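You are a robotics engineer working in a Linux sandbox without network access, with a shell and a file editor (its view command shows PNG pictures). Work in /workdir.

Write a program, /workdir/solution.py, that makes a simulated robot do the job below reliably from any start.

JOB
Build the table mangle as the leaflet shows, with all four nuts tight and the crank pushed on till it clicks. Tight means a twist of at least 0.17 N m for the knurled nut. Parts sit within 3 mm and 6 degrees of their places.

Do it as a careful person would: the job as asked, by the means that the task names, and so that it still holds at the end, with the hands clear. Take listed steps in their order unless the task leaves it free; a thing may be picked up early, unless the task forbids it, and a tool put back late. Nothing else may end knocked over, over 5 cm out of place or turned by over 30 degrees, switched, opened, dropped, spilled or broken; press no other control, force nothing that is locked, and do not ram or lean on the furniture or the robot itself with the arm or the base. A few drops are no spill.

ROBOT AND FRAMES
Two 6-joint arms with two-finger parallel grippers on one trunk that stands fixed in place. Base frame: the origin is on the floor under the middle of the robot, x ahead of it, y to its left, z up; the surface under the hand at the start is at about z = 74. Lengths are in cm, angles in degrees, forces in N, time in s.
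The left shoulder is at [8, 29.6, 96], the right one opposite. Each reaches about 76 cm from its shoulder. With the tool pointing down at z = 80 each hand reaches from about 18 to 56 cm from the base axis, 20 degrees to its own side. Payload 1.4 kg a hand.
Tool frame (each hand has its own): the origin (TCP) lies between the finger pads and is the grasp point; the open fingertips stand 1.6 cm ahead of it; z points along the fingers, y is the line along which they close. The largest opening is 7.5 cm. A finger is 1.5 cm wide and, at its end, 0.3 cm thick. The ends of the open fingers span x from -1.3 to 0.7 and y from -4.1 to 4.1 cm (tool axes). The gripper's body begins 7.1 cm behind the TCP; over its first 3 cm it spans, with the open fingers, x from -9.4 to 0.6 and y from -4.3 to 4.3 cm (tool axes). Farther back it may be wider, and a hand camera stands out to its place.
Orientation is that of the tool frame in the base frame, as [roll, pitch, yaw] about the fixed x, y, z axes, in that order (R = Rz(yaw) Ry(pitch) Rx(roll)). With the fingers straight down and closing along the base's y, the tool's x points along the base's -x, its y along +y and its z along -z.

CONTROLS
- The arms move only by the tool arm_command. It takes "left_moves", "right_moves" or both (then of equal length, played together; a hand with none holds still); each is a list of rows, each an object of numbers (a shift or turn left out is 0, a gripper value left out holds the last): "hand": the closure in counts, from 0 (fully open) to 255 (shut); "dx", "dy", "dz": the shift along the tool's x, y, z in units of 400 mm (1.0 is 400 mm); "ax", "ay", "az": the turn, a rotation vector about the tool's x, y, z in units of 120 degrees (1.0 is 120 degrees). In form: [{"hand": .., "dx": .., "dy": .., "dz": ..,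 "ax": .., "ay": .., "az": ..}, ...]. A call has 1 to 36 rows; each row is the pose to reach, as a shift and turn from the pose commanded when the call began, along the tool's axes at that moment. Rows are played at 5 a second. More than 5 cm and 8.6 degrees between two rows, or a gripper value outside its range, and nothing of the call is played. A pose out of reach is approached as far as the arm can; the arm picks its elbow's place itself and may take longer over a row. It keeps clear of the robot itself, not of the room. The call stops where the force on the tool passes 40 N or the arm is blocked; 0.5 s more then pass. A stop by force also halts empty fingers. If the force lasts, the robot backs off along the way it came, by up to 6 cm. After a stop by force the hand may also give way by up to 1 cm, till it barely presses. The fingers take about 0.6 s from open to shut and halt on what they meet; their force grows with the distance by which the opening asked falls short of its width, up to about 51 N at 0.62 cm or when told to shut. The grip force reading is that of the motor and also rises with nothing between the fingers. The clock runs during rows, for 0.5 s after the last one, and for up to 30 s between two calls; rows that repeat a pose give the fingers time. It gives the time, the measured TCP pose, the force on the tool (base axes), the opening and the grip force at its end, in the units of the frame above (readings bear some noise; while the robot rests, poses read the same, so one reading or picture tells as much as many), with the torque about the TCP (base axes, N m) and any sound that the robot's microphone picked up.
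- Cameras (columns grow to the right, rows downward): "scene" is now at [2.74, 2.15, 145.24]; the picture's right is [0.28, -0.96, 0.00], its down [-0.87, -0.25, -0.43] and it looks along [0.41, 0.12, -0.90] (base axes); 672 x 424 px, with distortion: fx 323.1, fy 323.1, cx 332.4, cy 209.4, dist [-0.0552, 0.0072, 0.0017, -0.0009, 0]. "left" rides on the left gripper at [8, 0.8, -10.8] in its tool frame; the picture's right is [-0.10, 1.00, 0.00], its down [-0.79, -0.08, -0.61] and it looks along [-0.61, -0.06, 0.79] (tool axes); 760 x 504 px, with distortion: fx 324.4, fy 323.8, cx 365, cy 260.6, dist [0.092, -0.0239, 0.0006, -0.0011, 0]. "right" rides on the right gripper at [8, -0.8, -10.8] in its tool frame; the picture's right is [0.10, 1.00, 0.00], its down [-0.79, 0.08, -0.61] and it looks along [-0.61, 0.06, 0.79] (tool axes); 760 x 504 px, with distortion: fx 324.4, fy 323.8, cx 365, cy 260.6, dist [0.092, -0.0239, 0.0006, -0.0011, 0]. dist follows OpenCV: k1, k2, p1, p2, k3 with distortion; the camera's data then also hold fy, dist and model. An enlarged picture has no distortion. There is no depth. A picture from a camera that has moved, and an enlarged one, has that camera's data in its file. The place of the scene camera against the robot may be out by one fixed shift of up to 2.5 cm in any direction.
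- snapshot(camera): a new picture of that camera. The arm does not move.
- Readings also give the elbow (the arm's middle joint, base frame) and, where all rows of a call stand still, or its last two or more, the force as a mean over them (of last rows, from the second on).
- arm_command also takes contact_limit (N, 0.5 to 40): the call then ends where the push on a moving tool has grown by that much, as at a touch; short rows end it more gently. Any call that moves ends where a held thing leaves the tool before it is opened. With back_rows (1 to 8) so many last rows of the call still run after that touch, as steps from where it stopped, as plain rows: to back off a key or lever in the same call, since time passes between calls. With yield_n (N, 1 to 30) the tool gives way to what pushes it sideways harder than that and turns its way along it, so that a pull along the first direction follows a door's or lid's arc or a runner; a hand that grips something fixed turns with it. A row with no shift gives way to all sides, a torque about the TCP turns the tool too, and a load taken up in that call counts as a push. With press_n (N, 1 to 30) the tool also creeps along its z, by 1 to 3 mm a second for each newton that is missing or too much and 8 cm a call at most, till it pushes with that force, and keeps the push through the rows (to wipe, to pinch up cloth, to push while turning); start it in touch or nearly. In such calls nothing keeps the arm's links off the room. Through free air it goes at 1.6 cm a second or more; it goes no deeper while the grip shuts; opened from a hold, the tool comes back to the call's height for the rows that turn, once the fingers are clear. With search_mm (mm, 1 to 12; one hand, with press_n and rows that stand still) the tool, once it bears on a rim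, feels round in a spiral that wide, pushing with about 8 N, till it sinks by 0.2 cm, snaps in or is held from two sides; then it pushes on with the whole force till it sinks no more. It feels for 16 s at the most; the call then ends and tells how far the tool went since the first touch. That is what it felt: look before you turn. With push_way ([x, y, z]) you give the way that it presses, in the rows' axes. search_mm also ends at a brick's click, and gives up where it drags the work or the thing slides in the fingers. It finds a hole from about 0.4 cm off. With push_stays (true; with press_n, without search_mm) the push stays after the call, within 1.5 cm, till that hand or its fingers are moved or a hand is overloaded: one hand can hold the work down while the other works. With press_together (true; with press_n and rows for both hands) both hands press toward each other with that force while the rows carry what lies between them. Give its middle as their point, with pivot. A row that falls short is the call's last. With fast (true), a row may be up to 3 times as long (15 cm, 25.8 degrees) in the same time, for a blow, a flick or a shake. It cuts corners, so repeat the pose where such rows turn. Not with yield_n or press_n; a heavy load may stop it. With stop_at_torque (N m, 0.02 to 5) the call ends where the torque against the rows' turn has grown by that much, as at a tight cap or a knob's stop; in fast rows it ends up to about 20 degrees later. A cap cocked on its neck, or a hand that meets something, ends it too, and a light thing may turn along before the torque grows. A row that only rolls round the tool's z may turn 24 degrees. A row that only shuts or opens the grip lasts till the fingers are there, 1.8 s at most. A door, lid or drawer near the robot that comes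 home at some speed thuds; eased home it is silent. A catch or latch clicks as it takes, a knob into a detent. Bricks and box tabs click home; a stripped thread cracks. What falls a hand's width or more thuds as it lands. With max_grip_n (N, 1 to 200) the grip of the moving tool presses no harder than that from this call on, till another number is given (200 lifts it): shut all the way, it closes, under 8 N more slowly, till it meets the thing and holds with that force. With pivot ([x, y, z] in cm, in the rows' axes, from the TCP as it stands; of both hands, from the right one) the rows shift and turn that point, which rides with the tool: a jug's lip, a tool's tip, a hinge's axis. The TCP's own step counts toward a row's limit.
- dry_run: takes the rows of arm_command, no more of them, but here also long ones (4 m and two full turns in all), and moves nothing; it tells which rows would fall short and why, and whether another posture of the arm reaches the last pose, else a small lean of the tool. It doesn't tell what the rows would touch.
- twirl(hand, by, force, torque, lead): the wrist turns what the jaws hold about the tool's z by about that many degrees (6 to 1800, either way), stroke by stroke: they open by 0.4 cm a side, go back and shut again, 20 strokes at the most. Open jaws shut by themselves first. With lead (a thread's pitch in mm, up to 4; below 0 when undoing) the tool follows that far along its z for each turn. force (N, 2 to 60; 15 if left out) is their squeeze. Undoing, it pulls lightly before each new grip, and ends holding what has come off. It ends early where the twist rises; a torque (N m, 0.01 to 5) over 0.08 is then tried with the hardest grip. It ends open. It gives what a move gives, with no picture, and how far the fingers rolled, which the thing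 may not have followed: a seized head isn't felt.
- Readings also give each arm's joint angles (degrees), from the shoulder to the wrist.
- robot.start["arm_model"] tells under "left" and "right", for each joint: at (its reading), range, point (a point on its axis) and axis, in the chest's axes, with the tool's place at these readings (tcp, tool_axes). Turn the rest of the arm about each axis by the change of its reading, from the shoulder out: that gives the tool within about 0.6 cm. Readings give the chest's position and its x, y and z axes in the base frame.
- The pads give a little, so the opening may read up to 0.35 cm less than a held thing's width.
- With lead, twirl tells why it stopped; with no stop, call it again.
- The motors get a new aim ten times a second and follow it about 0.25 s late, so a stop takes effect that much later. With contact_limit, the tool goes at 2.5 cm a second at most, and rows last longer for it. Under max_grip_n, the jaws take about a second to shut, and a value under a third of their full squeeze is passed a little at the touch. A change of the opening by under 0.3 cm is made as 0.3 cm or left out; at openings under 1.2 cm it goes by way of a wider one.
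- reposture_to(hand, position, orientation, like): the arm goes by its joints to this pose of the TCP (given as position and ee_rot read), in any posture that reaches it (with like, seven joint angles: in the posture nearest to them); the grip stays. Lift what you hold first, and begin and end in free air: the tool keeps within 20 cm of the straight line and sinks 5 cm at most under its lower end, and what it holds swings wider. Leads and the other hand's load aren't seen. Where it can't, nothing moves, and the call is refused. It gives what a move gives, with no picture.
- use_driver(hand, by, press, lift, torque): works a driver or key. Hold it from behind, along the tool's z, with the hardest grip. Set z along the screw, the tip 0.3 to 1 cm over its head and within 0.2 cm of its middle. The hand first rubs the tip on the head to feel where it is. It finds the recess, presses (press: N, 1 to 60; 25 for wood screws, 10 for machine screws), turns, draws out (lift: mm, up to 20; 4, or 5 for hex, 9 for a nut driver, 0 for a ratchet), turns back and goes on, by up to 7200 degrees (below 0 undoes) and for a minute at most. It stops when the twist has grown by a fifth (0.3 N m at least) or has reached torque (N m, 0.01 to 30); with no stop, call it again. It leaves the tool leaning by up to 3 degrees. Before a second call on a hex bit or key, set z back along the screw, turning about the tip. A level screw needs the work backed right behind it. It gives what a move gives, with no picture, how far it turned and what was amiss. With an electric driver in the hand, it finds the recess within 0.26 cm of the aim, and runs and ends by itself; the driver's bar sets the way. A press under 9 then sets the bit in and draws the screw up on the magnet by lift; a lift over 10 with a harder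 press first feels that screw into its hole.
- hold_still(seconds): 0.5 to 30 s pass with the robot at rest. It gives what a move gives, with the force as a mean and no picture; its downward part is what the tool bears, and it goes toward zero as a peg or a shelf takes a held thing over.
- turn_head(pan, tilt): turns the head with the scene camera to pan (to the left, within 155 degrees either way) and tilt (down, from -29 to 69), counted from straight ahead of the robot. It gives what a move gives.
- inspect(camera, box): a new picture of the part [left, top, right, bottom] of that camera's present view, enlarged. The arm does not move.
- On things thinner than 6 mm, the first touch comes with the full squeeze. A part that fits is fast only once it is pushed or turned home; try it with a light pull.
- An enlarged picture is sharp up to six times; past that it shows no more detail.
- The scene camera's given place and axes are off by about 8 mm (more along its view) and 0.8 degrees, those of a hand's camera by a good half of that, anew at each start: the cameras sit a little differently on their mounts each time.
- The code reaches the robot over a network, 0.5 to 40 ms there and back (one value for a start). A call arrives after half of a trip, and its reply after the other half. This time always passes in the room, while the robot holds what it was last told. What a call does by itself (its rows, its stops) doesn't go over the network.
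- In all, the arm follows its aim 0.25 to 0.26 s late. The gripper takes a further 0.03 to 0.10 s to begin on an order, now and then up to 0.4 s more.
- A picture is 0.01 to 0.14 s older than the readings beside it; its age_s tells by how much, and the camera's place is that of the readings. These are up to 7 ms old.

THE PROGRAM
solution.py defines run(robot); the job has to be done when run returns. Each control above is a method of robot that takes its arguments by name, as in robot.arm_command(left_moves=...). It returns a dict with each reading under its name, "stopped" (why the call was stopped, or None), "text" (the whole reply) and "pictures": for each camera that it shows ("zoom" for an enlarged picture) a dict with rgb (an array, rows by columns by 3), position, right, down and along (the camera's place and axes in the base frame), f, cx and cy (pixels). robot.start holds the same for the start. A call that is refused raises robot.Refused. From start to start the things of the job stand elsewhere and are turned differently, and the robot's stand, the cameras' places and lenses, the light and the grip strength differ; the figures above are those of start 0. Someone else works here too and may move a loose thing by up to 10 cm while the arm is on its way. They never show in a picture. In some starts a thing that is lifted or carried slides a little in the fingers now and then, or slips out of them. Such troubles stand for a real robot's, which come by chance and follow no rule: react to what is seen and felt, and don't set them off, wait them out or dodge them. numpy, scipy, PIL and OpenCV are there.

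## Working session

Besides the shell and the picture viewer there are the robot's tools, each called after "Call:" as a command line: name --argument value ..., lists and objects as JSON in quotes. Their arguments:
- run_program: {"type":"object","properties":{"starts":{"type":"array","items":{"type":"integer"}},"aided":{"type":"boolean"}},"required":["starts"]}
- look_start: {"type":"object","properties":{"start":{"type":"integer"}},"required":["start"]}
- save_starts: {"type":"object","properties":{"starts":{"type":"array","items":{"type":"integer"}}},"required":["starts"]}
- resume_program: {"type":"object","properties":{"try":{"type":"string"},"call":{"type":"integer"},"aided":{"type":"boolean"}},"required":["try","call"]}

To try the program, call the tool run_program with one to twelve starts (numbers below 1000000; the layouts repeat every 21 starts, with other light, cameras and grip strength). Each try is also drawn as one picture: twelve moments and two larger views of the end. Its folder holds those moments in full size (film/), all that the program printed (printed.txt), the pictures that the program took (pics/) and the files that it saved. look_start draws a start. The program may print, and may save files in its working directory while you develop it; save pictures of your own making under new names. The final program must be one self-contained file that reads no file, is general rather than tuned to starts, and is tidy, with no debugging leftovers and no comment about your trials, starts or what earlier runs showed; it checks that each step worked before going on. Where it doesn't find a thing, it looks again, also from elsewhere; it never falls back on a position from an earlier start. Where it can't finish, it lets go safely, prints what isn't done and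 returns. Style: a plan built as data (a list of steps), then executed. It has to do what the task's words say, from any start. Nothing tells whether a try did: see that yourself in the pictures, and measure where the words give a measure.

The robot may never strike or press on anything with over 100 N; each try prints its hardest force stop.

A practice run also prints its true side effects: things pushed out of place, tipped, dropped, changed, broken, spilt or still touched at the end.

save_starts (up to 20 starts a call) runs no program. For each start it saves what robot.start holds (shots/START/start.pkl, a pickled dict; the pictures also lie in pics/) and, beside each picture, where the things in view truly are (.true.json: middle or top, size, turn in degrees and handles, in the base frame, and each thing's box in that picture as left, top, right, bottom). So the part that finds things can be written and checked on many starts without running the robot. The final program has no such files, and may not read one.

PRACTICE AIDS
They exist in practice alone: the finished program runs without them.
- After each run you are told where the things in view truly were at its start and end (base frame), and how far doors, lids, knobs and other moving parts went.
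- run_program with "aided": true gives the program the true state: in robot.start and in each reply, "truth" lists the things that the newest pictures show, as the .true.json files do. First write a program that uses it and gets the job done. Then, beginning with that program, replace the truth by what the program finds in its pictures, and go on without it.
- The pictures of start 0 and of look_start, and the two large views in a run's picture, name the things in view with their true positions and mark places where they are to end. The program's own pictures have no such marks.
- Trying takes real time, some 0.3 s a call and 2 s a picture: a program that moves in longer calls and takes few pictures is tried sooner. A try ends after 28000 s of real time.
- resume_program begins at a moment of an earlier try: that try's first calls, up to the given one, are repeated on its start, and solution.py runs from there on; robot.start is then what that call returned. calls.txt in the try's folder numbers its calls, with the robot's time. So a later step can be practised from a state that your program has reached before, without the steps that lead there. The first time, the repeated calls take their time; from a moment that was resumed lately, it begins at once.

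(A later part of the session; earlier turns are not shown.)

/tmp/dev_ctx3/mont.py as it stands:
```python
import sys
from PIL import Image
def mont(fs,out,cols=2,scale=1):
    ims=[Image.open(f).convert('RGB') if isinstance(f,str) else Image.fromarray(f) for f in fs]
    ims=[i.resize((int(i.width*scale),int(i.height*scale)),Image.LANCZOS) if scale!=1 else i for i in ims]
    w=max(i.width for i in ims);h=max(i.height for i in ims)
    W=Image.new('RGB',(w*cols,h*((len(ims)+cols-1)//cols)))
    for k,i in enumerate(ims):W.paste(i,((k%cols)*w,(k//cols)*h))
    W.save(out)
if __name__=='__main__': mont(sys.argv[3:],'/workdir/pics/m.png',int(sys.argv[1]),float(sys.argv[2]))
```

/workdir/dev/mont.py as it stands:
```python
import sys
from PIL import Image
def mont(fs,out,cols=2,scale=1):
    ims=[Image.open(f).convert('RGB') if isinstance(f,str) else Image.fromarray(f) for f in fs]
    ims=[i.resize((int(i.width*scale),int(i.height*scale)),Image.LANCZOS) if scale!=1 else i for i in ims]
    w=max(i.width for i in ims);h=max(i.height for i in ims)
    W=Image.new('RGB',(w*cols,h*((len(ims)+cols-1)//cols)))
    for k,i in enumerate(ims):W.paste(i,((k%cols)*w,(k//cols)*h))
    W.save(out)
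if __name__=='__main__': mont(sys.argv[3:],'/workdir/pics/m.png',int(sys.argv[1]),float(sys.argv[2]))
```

```bash
cd /workdir/dev; cat find.py; cat q11.py
```

```text
from see import *

# ---------------------------------------------------------------- what is where

TABLE_MIDDLE = table_grid(1, (30, -20), (62, 65)).reshape(-1, 3)
ON_CRADLE = 0.9


class Stock:
    """The things that have been found, and the table that they lie on."""

    def __init__(self):
        self.things, self.outline = [], None
        self.grid = table_grid(1.)
        self.seen = np.zeros(self.grid.shape[:2], bool)

    def of_kind(self, *kinds):
        return [t for t in self.things if t.kind in kinds]

    def missing(self, kinds=PARTS):
        return [kind for kind in kinds if len(self.of_kind(kind)) < kind.count]

    @property
    def frame(self):
        return self.of_kind(FRAME)[0]

    def set_frame(self, T):
        self.frame.T = T
        for thing in self.things:
            if thing.place is not None:
                thing.T = T @ thing.place

    def carry(self, T):
        """Moves the whole map."""
        for thing in self.things:
            thing.T = T @ thing.T
        self.outline = apply(T, section(self.outline, 2, TABLE))[:, :2]

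    def cover(self, thing):
        """The things that may hide parts of a thing."""
        return [(t.shape, t.T, 0.05) for t in self.things
                if t is not thing and np.linalg.norm(t.centre - thing.centre) < t.shape.radius + thing.shape.radius + 12]

    def ground(self, points):
        """Points set down on the table, or on the flat things that lie there."""
        out = np.array(points, float)
        out[..., 2] = TABLE
        for thing in self.of_kind(PEG_BOARD, BOARD, CRADLE, FRAME):
            if thing.place is None:
                corners = thing.shape.solids[0].corners
                over = (np.abs(apply(inv(thing.T), out)[..., :2]) < corners.max(0)[:2]).all(-1)
                out[..., 2] = np.where(over, np.maximum(out[..., 2], thing.T[2, 3] + corners[:, 2].max()), out[..., 2])
        return out

    def screen(self, scan, *without):
        """Hides the known things in a scan, but for the flat ones that others may lie on."""
        for thing in self.things:
            if thing not in without and (thing.kind not in (BOARD, PEG_BOARD) or thing.place is not None):
                scan.hide(thing.shape, thing.T, 0.25 * scan.scale(thing.centre))

    def find_large(self, scan, kind, height=0.1):
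        """Adds the missing things of one kind that a scan shows."""
        step = 1.4 if kind is LEAFLET else 0.7
        spots = table_grid(step).reshape(-1, 3)
        spots = spots[inset(self.outline, spots) > -3]
        uv = scan.view.project(spots + (0, 0, 1 if kind is FRAME else kind.shape.centre[2]))
        reach = 3 * scan.scale(scan.view.on_plane(scan.view.size / 2, TABLE)) if kind in (CRANK, RAIL) else 3
        painted = cv2.morphologyEx((scan.paint(kind.paint) & ~scan.hidden).astype(np.uint8), cv2.MORPH_OPEN, disc(2.5))
        spots = spots[(lookup(cv2.dilate(painted, np.ones((int(2 * reach),) * 2)), uv) > 0) & scan.view.inside(uv, -100)]
        if kind in (DRIVE_ROLLER, TOP_ROLLER):
            spots = spots + (0, 0, ON_CRADLE)
        found = scan.best(kind, spots, 0.7 * step, 7 + kind.count, height=height) if len(spots) else []
        trace('large', kind.name, *[t.score for t in found[:4]])  #DEV
        for thing in found:
            apart = all(np.linalg.norm(thing.centre - t.centre) > 4 for t in self.things if t.kind is not CRADLE)
            if kind in self.missing([kind]) and thing.score > 0.3 and apart:
                self.things.append(thing)
                if kind not in (BOARD, PEG_BOARD):
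                    scan.hide(thing.shape, thing.T, 0.25 * scan.scale(thing.centre))
                if kind is TOP_ROLLER and self.of_kind(DRIVE_ROLLER) and self.missing([CRADLE]):
                    middle = (thing.T[:3, 3] + self.of_kind(DRIVE_ROLLER)[0].T[:3, 3]) / 2
                    self.things.append(Thing(CRADLE, on_table([middle[0], middle[1], heading(thing.T[:, 0])])))
                    scan.hide(CRADLE.shape, self.things[-1].T, 0.8 * scan.scale(middle))

    def identify(self, scan, paint, point, spread, count=3):
        """The small part of some paint that fits best near a point."""
        steps = np.arange(-spread, spread + 0.01, 0.2)
        spots = self.ground(point + np.array([(a, b, 0) for a in steps for b in steps]))
        edge = np.ptp(self.ground(point + section(circle(1.8 + spread / 2, n=12), 2, 0))[:, 2]) > 0.1
        found = [thing for kind in PARTS if kind.small and kind.paint == paint
                 for thing in scan.best(kind, spots, 0.2, count, height=0.5 if edge else 0.12, tilt=15 if edge else 2)]
        return max(found, key=lambda t: t.score, default=None)

    def find_small(self, scan, enlarge=None):
        """Adds the missing small parts that a scan shows; enlarge gives a closer scan of a place."""
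        found = []
        for paint in sorted({kind.paint for kind in self.missing() if kind.small}):
            for point in scan.blobs(paint):
                thing = self.identify(scan, paint, point, 1.)
                if thing and thing.score > 0.15 and enlarge:
                    thing = self.identify(enlarge(thing.centre), paint, thing.centre, 0.6, 3)
                found += [thing] if thing else []
        found.sort(key=lambda t: -t.score)
        trace('small', *['%s %.2f' % (t.kind.name[:3], t.score) for t in found])  #DEV
        for thing in found:
            apart = all(np.linalg.norm(thing.centre - t.centre) > 1.7 for t in self.things if t.kind.small)
            if self.missing([thing.kind]) and thing.score > 0.3 and apart:
                self.things.append(thing)
from devtools import *
import dbg,glob,re,sys
def data(run,name):
    d=glob.glob('../runs/%03d*'%run)[0];L=open(d+'/log.txt').read().split('\n');out=[]
    for i,l in enumerate(L):
        if 'ERR '+name in l:
            h=L[i-1];n=int(h.split('#')[1]);e=np.array(re.search(r'\[(.*)\]',l)[1].split(),float)
            v=dbg_view(run,n);T,F=v.items;out.append((v,shift(*-F[:3,:3]@e)@T,F))
    return out
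def block(P):
    g=type('P',(),P);c=g.c
    def ch(y,z0,z1): return [(-y+c,z0),(y-c,z0),(y,z0+c),(y,z1-c),(y-c,z1),(-y+c,z1),(-y,z1-c),(-y,z0+c)]
    S=[box(-g.hi,g.hi,-g.cy,g.cy,g.z0,g.z1)]+[box(s*g.hi,s*g.hx,-g.fy,g.fy,g.z0,g.z1) for s in(1,-1)]
    if 'pr' in P: S+=rod(2,(0,0),g.pr,g.z1,g.pt,bevel=(0,.12))
    return S,[]
def spring(P):
    g=type('P',(),P);return rod(2,(0,0),g.r,g.z0,g.z1,bevel=(g.b,g.b)),[ring(circle(g.ri),2,z) for z in(g.z0+.1,g.z1-.1)]
def go(D,make,P,free):
    V=[d[0] for d in D];C=[[(FRAME.shape,d[2],.05)] for d in D]
    return dbg.fit_dims(make,P,free,V,[d[1] for d in D],(.15,.1,.06,.04),C,spacing=.04,pw=1.,posew=np.array([3e5]*3+[1e4]*3))
if __name__=='__main__':
    go(data(26,'wood'),block,dict(hx=1.5,hi=1.1,cy=.82,fy=1.4,z0=0,z1=2.2,c=0),'hx hi cy fy z0 z1'.split())
    go(data(26,'brass'),block,dict(hx=1.5,hi=1.1,cy=.82,fy=1.4,z0=0,z1=3,c=0,pr=.49,pt=4.2),'hx hi cy fy z0 z1 pr pt'.split())
    go(data(26,'spring'),spring,dict(r=.85,z0=0,z1=2.6,b=.06,ri=.62),'r z0 z1 ri'.split())
```

```bash
cd /workdir/dev; ../L ' (refine|side|frame|held|confirm|seat|gripped) ' | sed 's/sag .*//' | tail -75
```

```text
c338 align brass .17 [-.06 -.39 3.79 -1.45 .22 -.05] 
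c340   ERR brass [.04 -.37 -.08]
c340 align brass .09 [-.01 -.10 3.22 -.27 -.12 -.15] 
c341 lower 2.20 [.05 .03 2.28 .11 -.18 -.30] [-.40 -1.10 -.20]
c342 lower 1.30 [.10 .29 1.51 .83 -.11 -.25] [1.00 .40 -.60]
c343 lower .68 [.08 .31 .88 .73 -.11 -.25] [.30 -.20 -.30]
c348 fitted brass .59 [.01 .32 -.22 -.96 .26 1.01] #79
c349   TRUE brass [-12.51 -.04 15.60] -179.00 tilt 2 [13.50 17.80]
c349   TRUE brass [12.51 -.06 15.60] -180 tilt 2 [13.50 17.80]
c350 STATE 6 t=600 real=495
c350 legs spring 1 .88 left leans 12.41 14.95 [44.37 5.87 75.29] [44.35 45.92 90.32]
c353 TROUBLE the spring lies otherwise than it seemed
c353 legs spring 1 1.45 left leans -12.40 -15.14 [20.78 28.38 75.29] [44.35 45.92 90.32]
c365   ERR spring [-.21 .06 -.70]
c365 align spring .49 [-.01 -.31 2.21 -.40 1.17 .65] 
c367   ERR spring [-.21 .01 -.69]
c367 align spring .23 [.10 .15 1.61 .05 -.12 -.17] 
c369   ERR spring [-.23 0 -.61]
c369 align spring .06 [-.06 -.05 1.49 -.11 -.57 .04] 
c370 lower .65 [-.01 -.04 .69 -.22 .07 -.05] [-.20 -.20 .90]
c371 lower -.12 [-.22 -.02 .44 .01 1.07 -.14] [1.30 -1.30 8.00]
c374   ERR spring [-.27 -.02 -.67]
c374 align spring .07 [-.21 -.04 2.33 -.32 -.85 .06] 
c376   ERR spring [-.22 -.01 -.65]
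c376 align spring .21 [-.16 -.04 1.75 -.05 -.75 .07] 
c378   ERR spring [-.19 -.04 -.50]
c378 align spring .10 [0 0 1.50 .25 -.93 -.09] 
c379 lower .65 [.05 -.05 .68 .20 -.49 -.14] [1.20 .30 .70]
c380 lower -.12 [.10 0 -.07 .12 -.27 .07] [-2.80 -.70 -.80]
c385 fitted spring .70 [-.11 .11 -.13 -2.81 .45 -3.52] #95
c386   TRUE coil spring [12.51 -.16 17.80] 26.00 tilt 3 [16.50 19.20]
c387 STATE 7 t=656 real=572
c387 legs spring 2 16.66 left leans -28.15 60 [44.15 5.66 74.88] [58.00 27.00 74.00]
c390 TROUBLE the spring lies otherwise than it seemed
c390 legs spring 1 1.20 left leans 7.23 14.59 [44.60 6.13 74.79] [44.05 20.96 90.24]
c400   ERR spring [.06 -.57 -.44]
c400 align spring 1.45 [.97 .18 2.41 .86 -16.65 -.14] 
c403   ERR spring [0 -.34 -.50]
c403 align spring .19 [-.14 -.02 1.50 .17 .79 .08] 
c405   ERR spring [.06 -.38 -.48]
c405 align spring .11 [.01 -.06 1.52 .06 .32 .05] 
c406 lower .65 [-.09 .04 .81 .02 .35 .07] [3.80 -1.50 3.80]
c407 lower -.12 [-.15 .01 .61 -.10 -.05 .07] [3.80 -.80 14.90]
c410   ERR spring [-.04 -.65 -.81]
c410 align spring .63 [.50 .03 2.19 -.56 -4.92 .14] 
c410 TROUBLE a straight move leaves the reach of the arm
c410 Traceback (most recent call last):
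  File "solution.py", line 2232, in run
    try: f(robot)
         ~^^^^^^^
  File "solution.py", line 2286, in run
    do_steps(shop,robot,range(1,10))
    ~~~~~~~~^^^^^^^^^^^^^^^^^^^^^^^^
  File "solution.py", line 2265, in do_steps
    try: r=shop.fit(PLAN[i]);break
           ~~~~~~~~^^^^^^^^^
  File "solution.py", line 2152, in fit
    self.insert(arm, step, place, release)
    ~~~~~~~~~~~^^^^^^^^^^^^^^^^^^^^^^^^^^^
  File "solution.py", line 2093, in insert
    self.align(arm, step, aim)
    ~~~~~~~~~~^^^^^^^^^^^^^^^^
  File "solution.py", line 2068, in align
    arm.reach(self.on_way(arm, step, place, length), .5)
    ~~~~~~~~~^^^^^^^^^^^^^^^^^^^^^^^^^^^^^^^^^^^^^^^^^^^^
  File "solution.py", line 982, in reach
    self.move([T @ inv(twist(self.sag))] * 2, step)
    ~~~~~~~~~^^^^^^^^^^^^^^^^^^^^^^^^^^^^^^^^^^^^^^
  File "solution.py", line 976, in move
    stopped = self.glide(goals, step, **options)
  File "solution.py", line 972, in glide
    raise Trouble('a straight move leaves the reach of the arm')
<run_path>.Trouble: a straight move leaves the reach of the arm

c410 END real=667
```

```bash
cd /workdir/dev; grep -n "held spring\|held wood\|held brass" ../runs/026*/log.txt | cut -c1-110 | head -40; sed -n 1,80p geo.py | head -5; grep -n "^def \|^class \|    def " geo.py see.py space.py kin.py
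```

```text
15:c152 held wooden bearing 0.62 [-0.08 -0.02 0.15 0.13 0.27 0.02] #5
19:c154 held wooden bearing 0.67 [-0.10 -0.02 0.17 0.10 0.16 0.03] #7
25:c159 held wooden bearing 0.63 [-0.09 -0.02 0.17 0.06 0.06 -0.06] #9
29:c161 held wooden bearing 0.66 [-0.08 -0.03 0.16 -0.01 0.22 -0.01] #11
35:c166 held wooden bearing 0.63 [-0.10 -0.03 0.19 -0.18 0.05 -0.23] #13
39:c168 held wooden bearing 0.64 [-0.10 -0.04 0.18 -0.37 0.11 -0.28] #15
45:c173 held wooden bearing 0.61 [-0.10 -0.03 0.18 -0.31 0.05 -0.27] #17
49:c175 held wooden bearing 0.65 [-0.09 -0.04 0.16 -0.31 0.10 -0.35] #19
66:c195 held wooden bearing 0.64 [-0.05 -0.02 -0.15 0.33 0.76 -0.17] #24
74:c209 held wooden bearing 0.65 [0.12 -0.02 -0.03 0.07 -2.37 -0.11] #28
78:c211 held wooden bearing 0.65 [0.16 -0.00 -0.10 -0.10 -2.37 0.03] #30
172:c298 held brass bearing 0.66 [0.07 -0.01 -0.20 0.08 -0.74 -0.05] #62
176:c300 held brass bearing 0.68 [0.08 -0.01 -0.20 0.14 -1.05 0.14] #64
180:c302 held brass bearing 0.68 [0.08 -0.01 -0.20 0.11 -1.11 0.19] #66
196:c322 held brass bearing 0.76 [-0.08 0.03 -0.03 0.46 -0.00 0.14] #71
203:c338 held brass bearing 0.69 [-0.15 -0.02 -0.21 0.19 -0.03 -0.00] #75
207:c340 held brass bearing 0.72 [-0.15 -0.02 -0.21 0.25 0.03 0.07] #77
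228:c365 held spring 0.73 [-0.25 -0.01 0.21 0.95 1.63 0.19] #83
232:c367 held spring 0.78 [-0.25 -0.01 0.20 0.91 1.62 0.18] #85
236:c369 held spring 0.78 [-0.23 -0.01 0.18 0.81 1.23 0.16] #87
242:c374 held spring 0.75 [-0.20 -0.00 0.19 1.02 0.21 0.22] #89
246:c376 held spring 0.77 [-0.17 0.00 0.14 1.00 -0.13 0.22] #91
250:c378 held spring 0.78 [-0.12 -0.00 0.08 0.80 -0.61 0.18] #93
269:c400 held spring 0.70 [0.00 -0.01 0.19 -0.40 -16.63 0.08] #99
273:c403 held spring 0.79 [0.05 -0.01 0.11 -0.42 -15.67 0.10] #101
277:c405 held spring 0.75 [0.06 -0.02 0.11 -0.46 -15.79 0.13] #103
283:c410 held spring 0.74 [-0.19 -0.03 0.48 -0.10 -20.67 0.08] #105
import copy
import math
import cv2
import numpy as np
from scipy.spatial.transform import Rotation
geo.py:9:def unit(v):
geo.py:14:def rot(v):
geo.py:18:def rvec(R):
geo.py:22:def pose(R=None, p=(0, 0, 0)):
geo.py:30:def shift(x=0., y=0., z=0.):
geo.py:34:def turn_x(deg):
geo.py:38:def turn_y(deg):
geo.py:42:def turn_z(deg):
geo.py:46:def inv(T):
geo.py:53:def apply(T, X):
geo.py:59:def twist(v):
geo.py:64:def untwist(T):
geo.py:68:def adjoint(T):
geo.py:74:def stiffness(shifts, turns, frame=None):
geo.py:81:def between(A, B, step, degrees=360.):
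geo.py:89:def gap(A, B):
geo.py:95:def heading(v):
geo.py:99:def wrap(deg):
geo.py:105:class Solid:
geo.py:108:    def __init__(self, a, b, tag='', drawn=True):
geo.py:122:    def moved(self, T):
geo.py:127:def section(outline, axis, at):
geo.py:131:def prism(outline, axis, lo, hi, tag='', drawn=True):
geo.py:135:def rectangle(u0, u1, v0, v1):
geo.py:139:def box(x0, x1, y0, y1, z0, z1, tag='', drawn=True):
geo.py:143:def circle(r, centre=(0, 0), n=32):
geo.py:148:def rounded(hu, hv, r):
geo.py:154:def cone(axis, centre, r0, r1, lo, hi, tag='', n=32):
geo.py:158:def tube(a, b, r):
geo.py:163:def rod(axis, centre, r, lo, hi, tag='', bevel=(0, 0), n=32):
geo.py:175:def ring(outline, axis, at):
geo.py:180:class Shape:
geo.py:183:    def __init__(self, solids, wires=(), spacing=0.25, layout=None):
geo.py:218:    def _exposed(self, points, tangents, n1, n2):
geo.py:230:    def distance(self, X):
geo.py:236:    def blocks(self, X, eye, grow=-0.015):
geo.py:252:    def outline(self, eye):
geo.py:263:class View:
geo.py:266:    def __init__(self, picture, T=None):
geo.py:282:    def shrunk(self, factor):
geo.py:294:    def pixels(self, Y):
geo.py:298:    def project(self, X):
geo.py:301:    def inside(self, uv, border=2):
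geo.py:306:    def on_plane(self, uv, z):
geo.py:312:    def tones(self, blur):
geo.py:320:    def mask(self, shape, T):
geo.py:331:def sample(image, uv):
geo.py:336:class Trace:
geo.py:339:    def __init__(self, view, shape, T, reach, cover=(), most=500):
geo.py:374:    def offsets(self, M, points=None):
geo.py:379:    def match(self, offsets, sigma):
geo.py:386:    def jacobian(self, M, Y):
geo.py:391:    def equations(self, M, sigma, weights=1.):
geo.py:398:    def support(self, M, sigma):
geo.py:404:def fit_pose(views, shape, T, reaches, prior=None, cover=(), most=500):
geo.py:419:def edge_score(views, shape, T, tolerance, cover=(), most=500):
see.py:19:def level(T):
see.py:24:def on_table(place):
see.py:28:def raised(T, height):
see.py:32:def best_fit(views, shape, starts, hold, tolerance, cover=(), keep=6, fine=0.06):
see.py:43:def stitch(wide, pictures, f=880.):
see.py:68:def table_grid(step, lo=(-25, -75), hi=(105, 115)):
see.py:73:def lookup(image, uv):
see.py:78:class Scan:
see.py:81:    def __init__(self, view, region, tint=None):
see.py:100:    def hide(self, shape, T, grow=2):
see.py:103:    def scale(self, point):
see.py:107:    def paint(self, name):
see.py:116:    def keep_to(self, outline):
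see.py:123:    def ridges(self, pixels):
see.py:136:    def table(self):
see.py:146:    def candidates(self, kind, spots, tolerance, count, rests=None):
see.py:183:    def agreement(self, kind, T, tolerance):
see.py:200:    def best(self, kind, spots, tolerance, count, rests=None, height=0.1, tilt=0.5):
see.py:211:    def blobs(self, paint):
see.py:225:def true_level(view, things):
see.py:239:def inset(outline, points):
see.py:247:def seat_misread(view, T):
see.py:260:def likeness(kind, A, B):
space.py:10:def cell_of(X):
space.py:15:def stamp(heights, shape, T):
space.py:32:def disc(radius):
space.py:37:class Relief:
space.py:40:    def __init__(self, items):
space.py:46:    def under(self, X, radius):
space.py:55:    def clear(self, X, radius, above=None):
space.py:60:def line_of(a, b, pace):
space.py:65:def find_route(a, b, free, pace, spread, rng, tries=500):
space.py:67:    def open_between(p, q):
space.py:71:    def length(route):
kin.py:17:def foot(side):
kin.py:22:def tool(yaw=0., lean=0., roll=0., at=(0, 0, 0)):
kin.py:27:def spin(axis, angle):
kin.py:37:def chain(side, q):
kin.py:55:def solve_joints(side, T):
kin.py:78:def fingers(opening):
kin.py:89:def skin(solids, spacing):
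```

```bash
cd /workdir/dev; rm -f ../pics/m.png; python3 mont.py 2 1 ../runs/026*/dbg/{087,011,066,103}.jpg; sed -n 336,428p geo.py; sed -n 28,42p see.py; sed -n 146,263p see.py
```

```text
class Trace:
    """The edges of a shape in one view, each with the image edges found across it."""

    def __init__(self, view, shape, T, reach, cover=(), most=500):
        M = inv(view.T) @ T
        index, contour = shape.outline(inv(M)[:3, 3])
        Y = apply(M, shape.points[index])
        uv = view.pixels(Y)
        step = view.pixels(Y + 0.05 * shape.tangents[index] @ M[:3, :3].T) - uv
        ok = (Y[:, 2] > 2) & view.inside(uv) & (np.linalg.norm(step, axis=1) * Y[:, 2] > 0.01 * view.f)
        for other, U, grow in list(cover) + view.cover:
            k = np.nonzero(ok)[0]
            ok[k] = ~other.blocks(apply(inv(U) @ T, shape.points[index[k]]), apply(inv(U), view.T[:3, 3]), grow)
        k = np.nonzero(ok)[0]
        if len(k) > most:
            k = k[np.linspace(0, len(k) - 1, most).astype(int)]
        self.view, self.index, self.contour, self.uv = view, index[k], contour[k], uv[k]
        self.points, self.n = shape.points[self.index], len(k)
        if not self.n:
            return
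        along = unit(step[k])
        self.normal = along[:, ::-1] * (1, -1)
        self.scale = view.f / np.median(Y[k, 2])
        pitch = max(1., reach * self.scale / 24)
        half = max(3, int(reach * self.scale / pitch) + 2)
        offsets = np.arange(-half, half + 1) * pitch
        grid = self.uv[:, None] + offsets[None, :, None] * self.normal[:, None]
        image = view.tones(0.9 if pitch < 1.6 else 1.8 if pitch < 3.2 else 3.5)
        profile = sum(sample(image, grid + s * 2.2 * pitch * along[:, None]) for s in (-1, 0, 1)) / 3
        slope = np.linalg.norm(profile[:, 2:] - profile[:, :-2], axis=2)
        a, b, c = slope[:, :-2], slope[:, 1:-1], slope[:, 2:]
        peak = np.where((b > a) & (b >= c), b, 0)
        best = np.argsort(-peak, axis=1)[:, :5]
        fraction = 0.5 * (a - c) / np.minimum(a - 2 * b + c, -1e-6)
        self.found = offsets[2:-2][best] + pitch * np.take_along_axis(fraction, best, 1).clip(-0.5, 0.5)
        strength = np.take_along_axis(peak, best, 1)
        self.strength = strength ** 2 / (strength ** 2 + 0.12 ** 2)

    def offsets(self, M, points=None):
        """How far each sample lies across its edge when the shape is at M in the camera's frame."""
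        Y = apply(M, self.points if points is None else points)
        return ((self.view.pixels(Y) - self.uv) * self.normal).sum(1), Y

    def match(self, offsets, sigma):
        """Soft assignment: residual (pixels) and weight of each sample."""
        residual = self.found - offsets[:, None]
        w = self.strength * np.exp(-0.5 * (residual / sigma) ** 2)
        total = w.sum(1)
        return (w * residual).sum(1) / (total + 1e-9), total / (total + 0.12)

    def jacobian(self, M, Y):
        """Change of the offsets with a small motion of the shape in its own frame."""
        g = np.c_[self.normal, -(self.normal * Y[:, :2]).sum(1) / Y[:, 2]] * (self.view.f / Y[:, 2:]) @ M[:3, :3]
        return np.c_[g, np.cross(self.points, g)]

    def equations(self, M, sigma, weights=1.):
        """Normal equations for a small motion of the shape in its own frame."""
        offsets, Y = self.offsets(M)
        residual, weight = self.match(offsets, sigma)
        weight, J = weight * weights / sigma ** 2, self.jacobian(M, Y)
        return J.T @ (J * weight[:, None]), J.T @ (weight * residual)

    def support(self, M, sigma):
        """For each sample, how well an image edge bears it out (0 to 1)."""
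        residual = self.found - self.offsets(M)[0][:, None]
        return (self.strength * np.exp(-0.5 * (residual / sigma) ** 2)).max(1)


def fit_pose(views, shape, T, reaches, prior=None, cover=(), most=500):
    """Slides the shape's edges onto the image edges. prior is (pose, 6x6 information in the shape's frame)."""
    anchor, hold = prior if prior else (T, stiffness(3, 20))
    information = hold
    for reach in reaches:
        traces = [t for t in (Trace(v, shape, T, reach, cover, most) for v in views) if t.n > 5]
        for width in (0.6, 0.45, 0.35, 0.25, 0.2):
            information, pull = hold.copy(), hold @ untwist(inv(T) @ anchor)
            for t in traces:
                H, g = t.equations(inv(t.view.T) @ T, max(1., width * reach * t.scale), min(1., 40 / t.n))
                information, pull = information + H, pull + g
            T = T @ twist(np.linalg.solve(information, pull))
    return T, information


def edge_score(views, shape, T, tolerance, cover=(), most=500):
    """Mean support of the shape's visible edges, silhouettes counting double, and their number."""
    total = count = 0.
    for view in views:
        t = Trace(view, shape, T, 2.5 * tolerance, cover, most)
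        if t.n:
            w = 0.5 + 0.5 * t.contour
            total += w @ t.support(inv(view.T) @ T, max(1., tolerance * t.scale))
            count += w.sum()
    return total / max(count, 1e-9), count
def raised(T, height):
    return shift(z=height) @ T


def best_fit(views, shape, starts, hold, tolerance, cover=(), keep=6, fine=0.06):
    """Fits a shape from the most promising starting poses. Returns the score, the pose and its information."""
    if len(starts) > keep:
        starts = sorted(starts, key=lambda T: -edge_score(views, shape, T, tolerance, cover, 120)[0])[:keep]
    reaches = np.geomspace(3 * tolerance, 2.5 * fine, 4)
    fits = [fit_pose(views, shape, T, reaches, (T, hold), cover, 300)[0] for T in starts]
    k = int(np.argmax([edge_score(views, shape, T, fine, cover)[0] for T in fits])) if len(fits) > 1 else 0
    T, information = fit_pose(views, shape, fits[k], (2.5 * fine, 1.7 * fine), (starts[k], hold), cover, 900)
    return edge_score(views, shape, T, fine, cover)[0], T, information


    def candidates(self, kind, spots, tolerance, count, rests=None):
        """The poses of a kind, standing on some spots, whose outline and paint agree best with the picture."""
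        view, shape, found = self.view, kind.shape, []
        paint = np.where(self.hidden, 0.55, self.paint(kind.paint)).astype(np.float32)
        solids = [s for s in shape.solids if s.tag not in ('shaft', 'handle', 'stud', 'spacer', 'peg')]
        rng = np.random.default_rng(0)
        weights = np.array([np.prod(np.sort(np.ptp(s.corners, axis=0))[1:]) for s in solids])
        inner = np.array([0.3 * s.corners.mean(0) + 0.7 * rng.dirichlet(np.full(len(s.corners), 0.1)) @ s.corners
                          for s in rng.choice(solids, 24, p=weights / weights.sum())])
        patches = np.unique(np.floor(spots[:, :2] / max(10, shape.radius)), axis=0, return_inverse=True)[1].ravel()
        for rest in rests or kind.rests:
            for yaw in kind.yaws(rest, min(20., math.degrees(1.6 * tolerance / shape.radius))):
                R = turn_z(yaw) @ rest
                share = lookup(paint, view.project(spots[:, None] + apply(R, inner))).mean(1)
                for patch in np.unique(patches[share > 0.5]):
                    k = np.nonzero((share > 0.5) & (patches == patch))[0]
                    middle = spots[k].mean(0)
                    index = shape.outline(apply(inv(R), self.eye - middle))[0]
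                    index = index[np.linspace(0, len(index) - 1, 70).astype(int)]
                    points = apply(R, shape.points[index])
                    step = view.project(middle + points + 0.05 * shape.tangents[index] @ R[:3, :3].T) - view.project(middle + points)
                    direction = np.round(np.arctan2(step[:, 0], -step[:, 1]) * 8 / np.pi).astype(int) % 8
                    ij = np.clip(view.project(spots[k, None] + points).round(), 0, view.size - 1).astype(int)
                    edges = self.ridges(tolerance * self.scale(spots.mean(0)))[direction, ij[..., 1], ij[..., 0]] / 255
                    score = np.where(self.hidden[ij[..., 1], ij[..., 0]], 0.4, edges).mean(1) * (0.5 + share[k] / 2)
                    if kind.small:
                        uv = view.project(middle + points)
                        rays = circle(1, n=16)
                        rim = uv[np.argmax(uv @ rays.T, 0)] + rays * 0.45 * self.scale(middle) - view.project(middle)
                        score *= 1 - 0.8 * lookup(paint, view.project(spots[k, None]) + rim).mean(1)
                    found += [(score[i], shift(*spots[k[i]]) @ R) for i in np.argsort(-score)[:1 if kind.small else 2]]
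        chosen = []
        for _, T in sorted(found, key=lambda f: -f[0]):
            if len(chosen) < count and not any(likeness(kind, T, U) < 3.5 * tolerance for U in chosen):
                chosen.append(T)
        return chosen

    def agreement(self, kind, T, tolerance):
        """How well a kind at a pose explains the edges and the paint in the picture (0 to 1), and how much of it shows."""
        view, shape = self.view, kind.shape
        M, t = inv(view.T) @ T, Trace(view, shape, T, 2.5 * tolerance)
        whole = len(shape.outline(inv(M)[:3, 3])[0])
        if t.n < 10:
            return 0., 0.
        shown = ~lookup(self.hidden, t.uv)
        weights = (0.5 + 0.5 * t.contour) * shown
        edges = weights @ t.support(M, max(1., tolerance * t.scale)) / max(weights.sum(), 1.)
        mask = view.mask(shape, T)
        x, y, w, h = cv2.boundingRect(cv2.dilate(mask, np.ones((31, 31))))
        mask, paint, open_ = (a[y:y + h, x:x + w] for a in (mask, self.paint(kind.paint), ~self.hidden))
        within, rim = (mask > 0) & open_, (cv2.dilate(mask, disc(min(15, 0.5 * t.scale))) > mask) & open_
        fill, spill = paint[within].sum() / (within.sum() + 1), paint[rim].sum() / (rim.sum() + 1)
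        return edges ** (0.6 if kind is PAN else 1) * min(1., fill / 0.6) * max(0., 1 - 1.5 * spill * kind.small), shown.mean() * min(1., t.n / min(whole, 500))

    def best(self, kind, spots, tolerance, count, rests=None, height=0.1, tilt=0.5):
        """Things of a kind that may stand on some spots, the likeliest first."""
        things = []
        for T in self.candidates(kind, spots, tolerance, count, rests):
            hold = stiffness((1 + height, 1 + height, height), (tilt, tilt, 10), pose(T[:3, :3].T, kind.shape.centre))
            fine = max(0.04, 1.1 / self.scale(T[:3, 3]))
            T = best_fit([self.view], kind.shape, [T], hold, tolerance * 0.7, fine=fine)[1]
            score, shown = self.agreement(kind, T, fine)
            things.append(Thing(kind, T, score * min(1., 0.4 + shown) if shown > 0.25 else 0.))
        return sorted(things, key=lambda t: -t.score)

    def blobs(self, paint):
        """Places where a patch of some paint stands that may be a small part."""
        mask = self.paint(paint) & ~self.hidden
        mask = cv2.morphologyEx(cv2.morphologyEx(mask.astype(np.uint8), cv2.MORPH_CLOSE, disc(2)), cv2.MORPH_OPEN, disc(2.5))
        depth = cv2.GaussianBlur(cv2.distanceTransform(mask, cv2.DIST_L2, 3), (0, 0), 2)
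        peaks = np.argwhere((depth == cv2.dilate(depth, disc(8))) & (depth > 2))
        peaks = peaks[np.argsort(-depth[tuple(peaks.T)])]
        out = []
        for (v, u), point in zip(peaks, self.view.on_plane(peaks[:, ::-1], TABLE + 1.3)):
            if 0.22 < depth[v, u] / self.scale(point) < 2 and all(np.linalg.norm(point - other) > 1.9 for other in out):
                out.append(point)
        return out[:14]


def true_level(view, things):
    """The pose of a camera, corrected in height and tilt so that some things lie flat on the table."""
    eye = shift(*view.T[:3, 3])
    information, pull = stiffness((0.01, 0.01, 2), (1, 1, 0.01)), np.zeros(6)
    for thing in things:
        T, known = fit_pose([view], thing.shape, thing.T, (0.5, 0.3, 0.2), (thing.T, stiffness(3, 5)), most=900)
        rest = min((on_table(level(T @ inv(R))) @ R for R in thing.kind.rests), key=lambda U: gap(U, T)[1])
        upright = adjoint(pose(rest))[2:5]
        weight = np.linalg.inv(upright @ np.linalg.inv(known) @ upright.T + np.diag([0.08, 0.004, 0.004]) ** 2)
        J = upright @ adjoint(inv(T) @ eye)
        information, pull = information + J.T @ weight @ J, pull + J.T @ weight @ upright @ untwist(inv(T) @ rest)
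    return eye @ twist(np.linalg.solve(information, pull)) @ inv(eye) @ view.T


def inset(outline, points):
    """How far points lie inside a convex outline."""
    sides = unit(np.roll(outline, -1, 0) - outline)
    normals = sides[:, ::-1] * (-1, 1)
    normals *= np.sign(normals[0] @ (outline.mean(0) - outline[0]))
    return (points[..., :2] @ normals.T - (outline * normals).sum(1)).min(-1)


def seat_misread(view, T):
    """Whether the shading of a wooden bearing shows its round seat on the face that the pose has flat, or the other way."""
    eye = apply(inv(T), view.T[:3, 3])
    ys, height = np.linspace(-0.62, 0.62, 13), WOOD_HEIGHT * (eye[2] > 0)
    if abs(unit(eye - (0, 0, height))[2]) < 0.45:
        return False
    patch = np.array([[(x, y, height) for x in np.linspace(-0.8, 0.8, 9)] for y in ys])
    light = np.log(sample(view.rgb.sum(2, dtype=np.float32), view.project(apply(T, patch))).mean(1) + 10)
    bend = np.std(light - np.polyval(np.polyfit(ys, light, 1), ys))
    trace('seat', height, bend * 100, light.std() * 100)  #DEV
    return bend < 0.012 and light.std() < 0.06 if height else bend > 0.035


def likeness(kind, A, B):
    """How far apart the corners of a kind lie in two poses, its symmetry allowed for."""
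    corners = np.array([kind.shape.lo, kind.shape.hi, np.r_[kind.shape.lo[0], kind.shape.hi[1:]]])
    return np.linalg.norm(apply(A @ kind.turns, corners) - apply(B, corners), axis=2).max(1).min()
```

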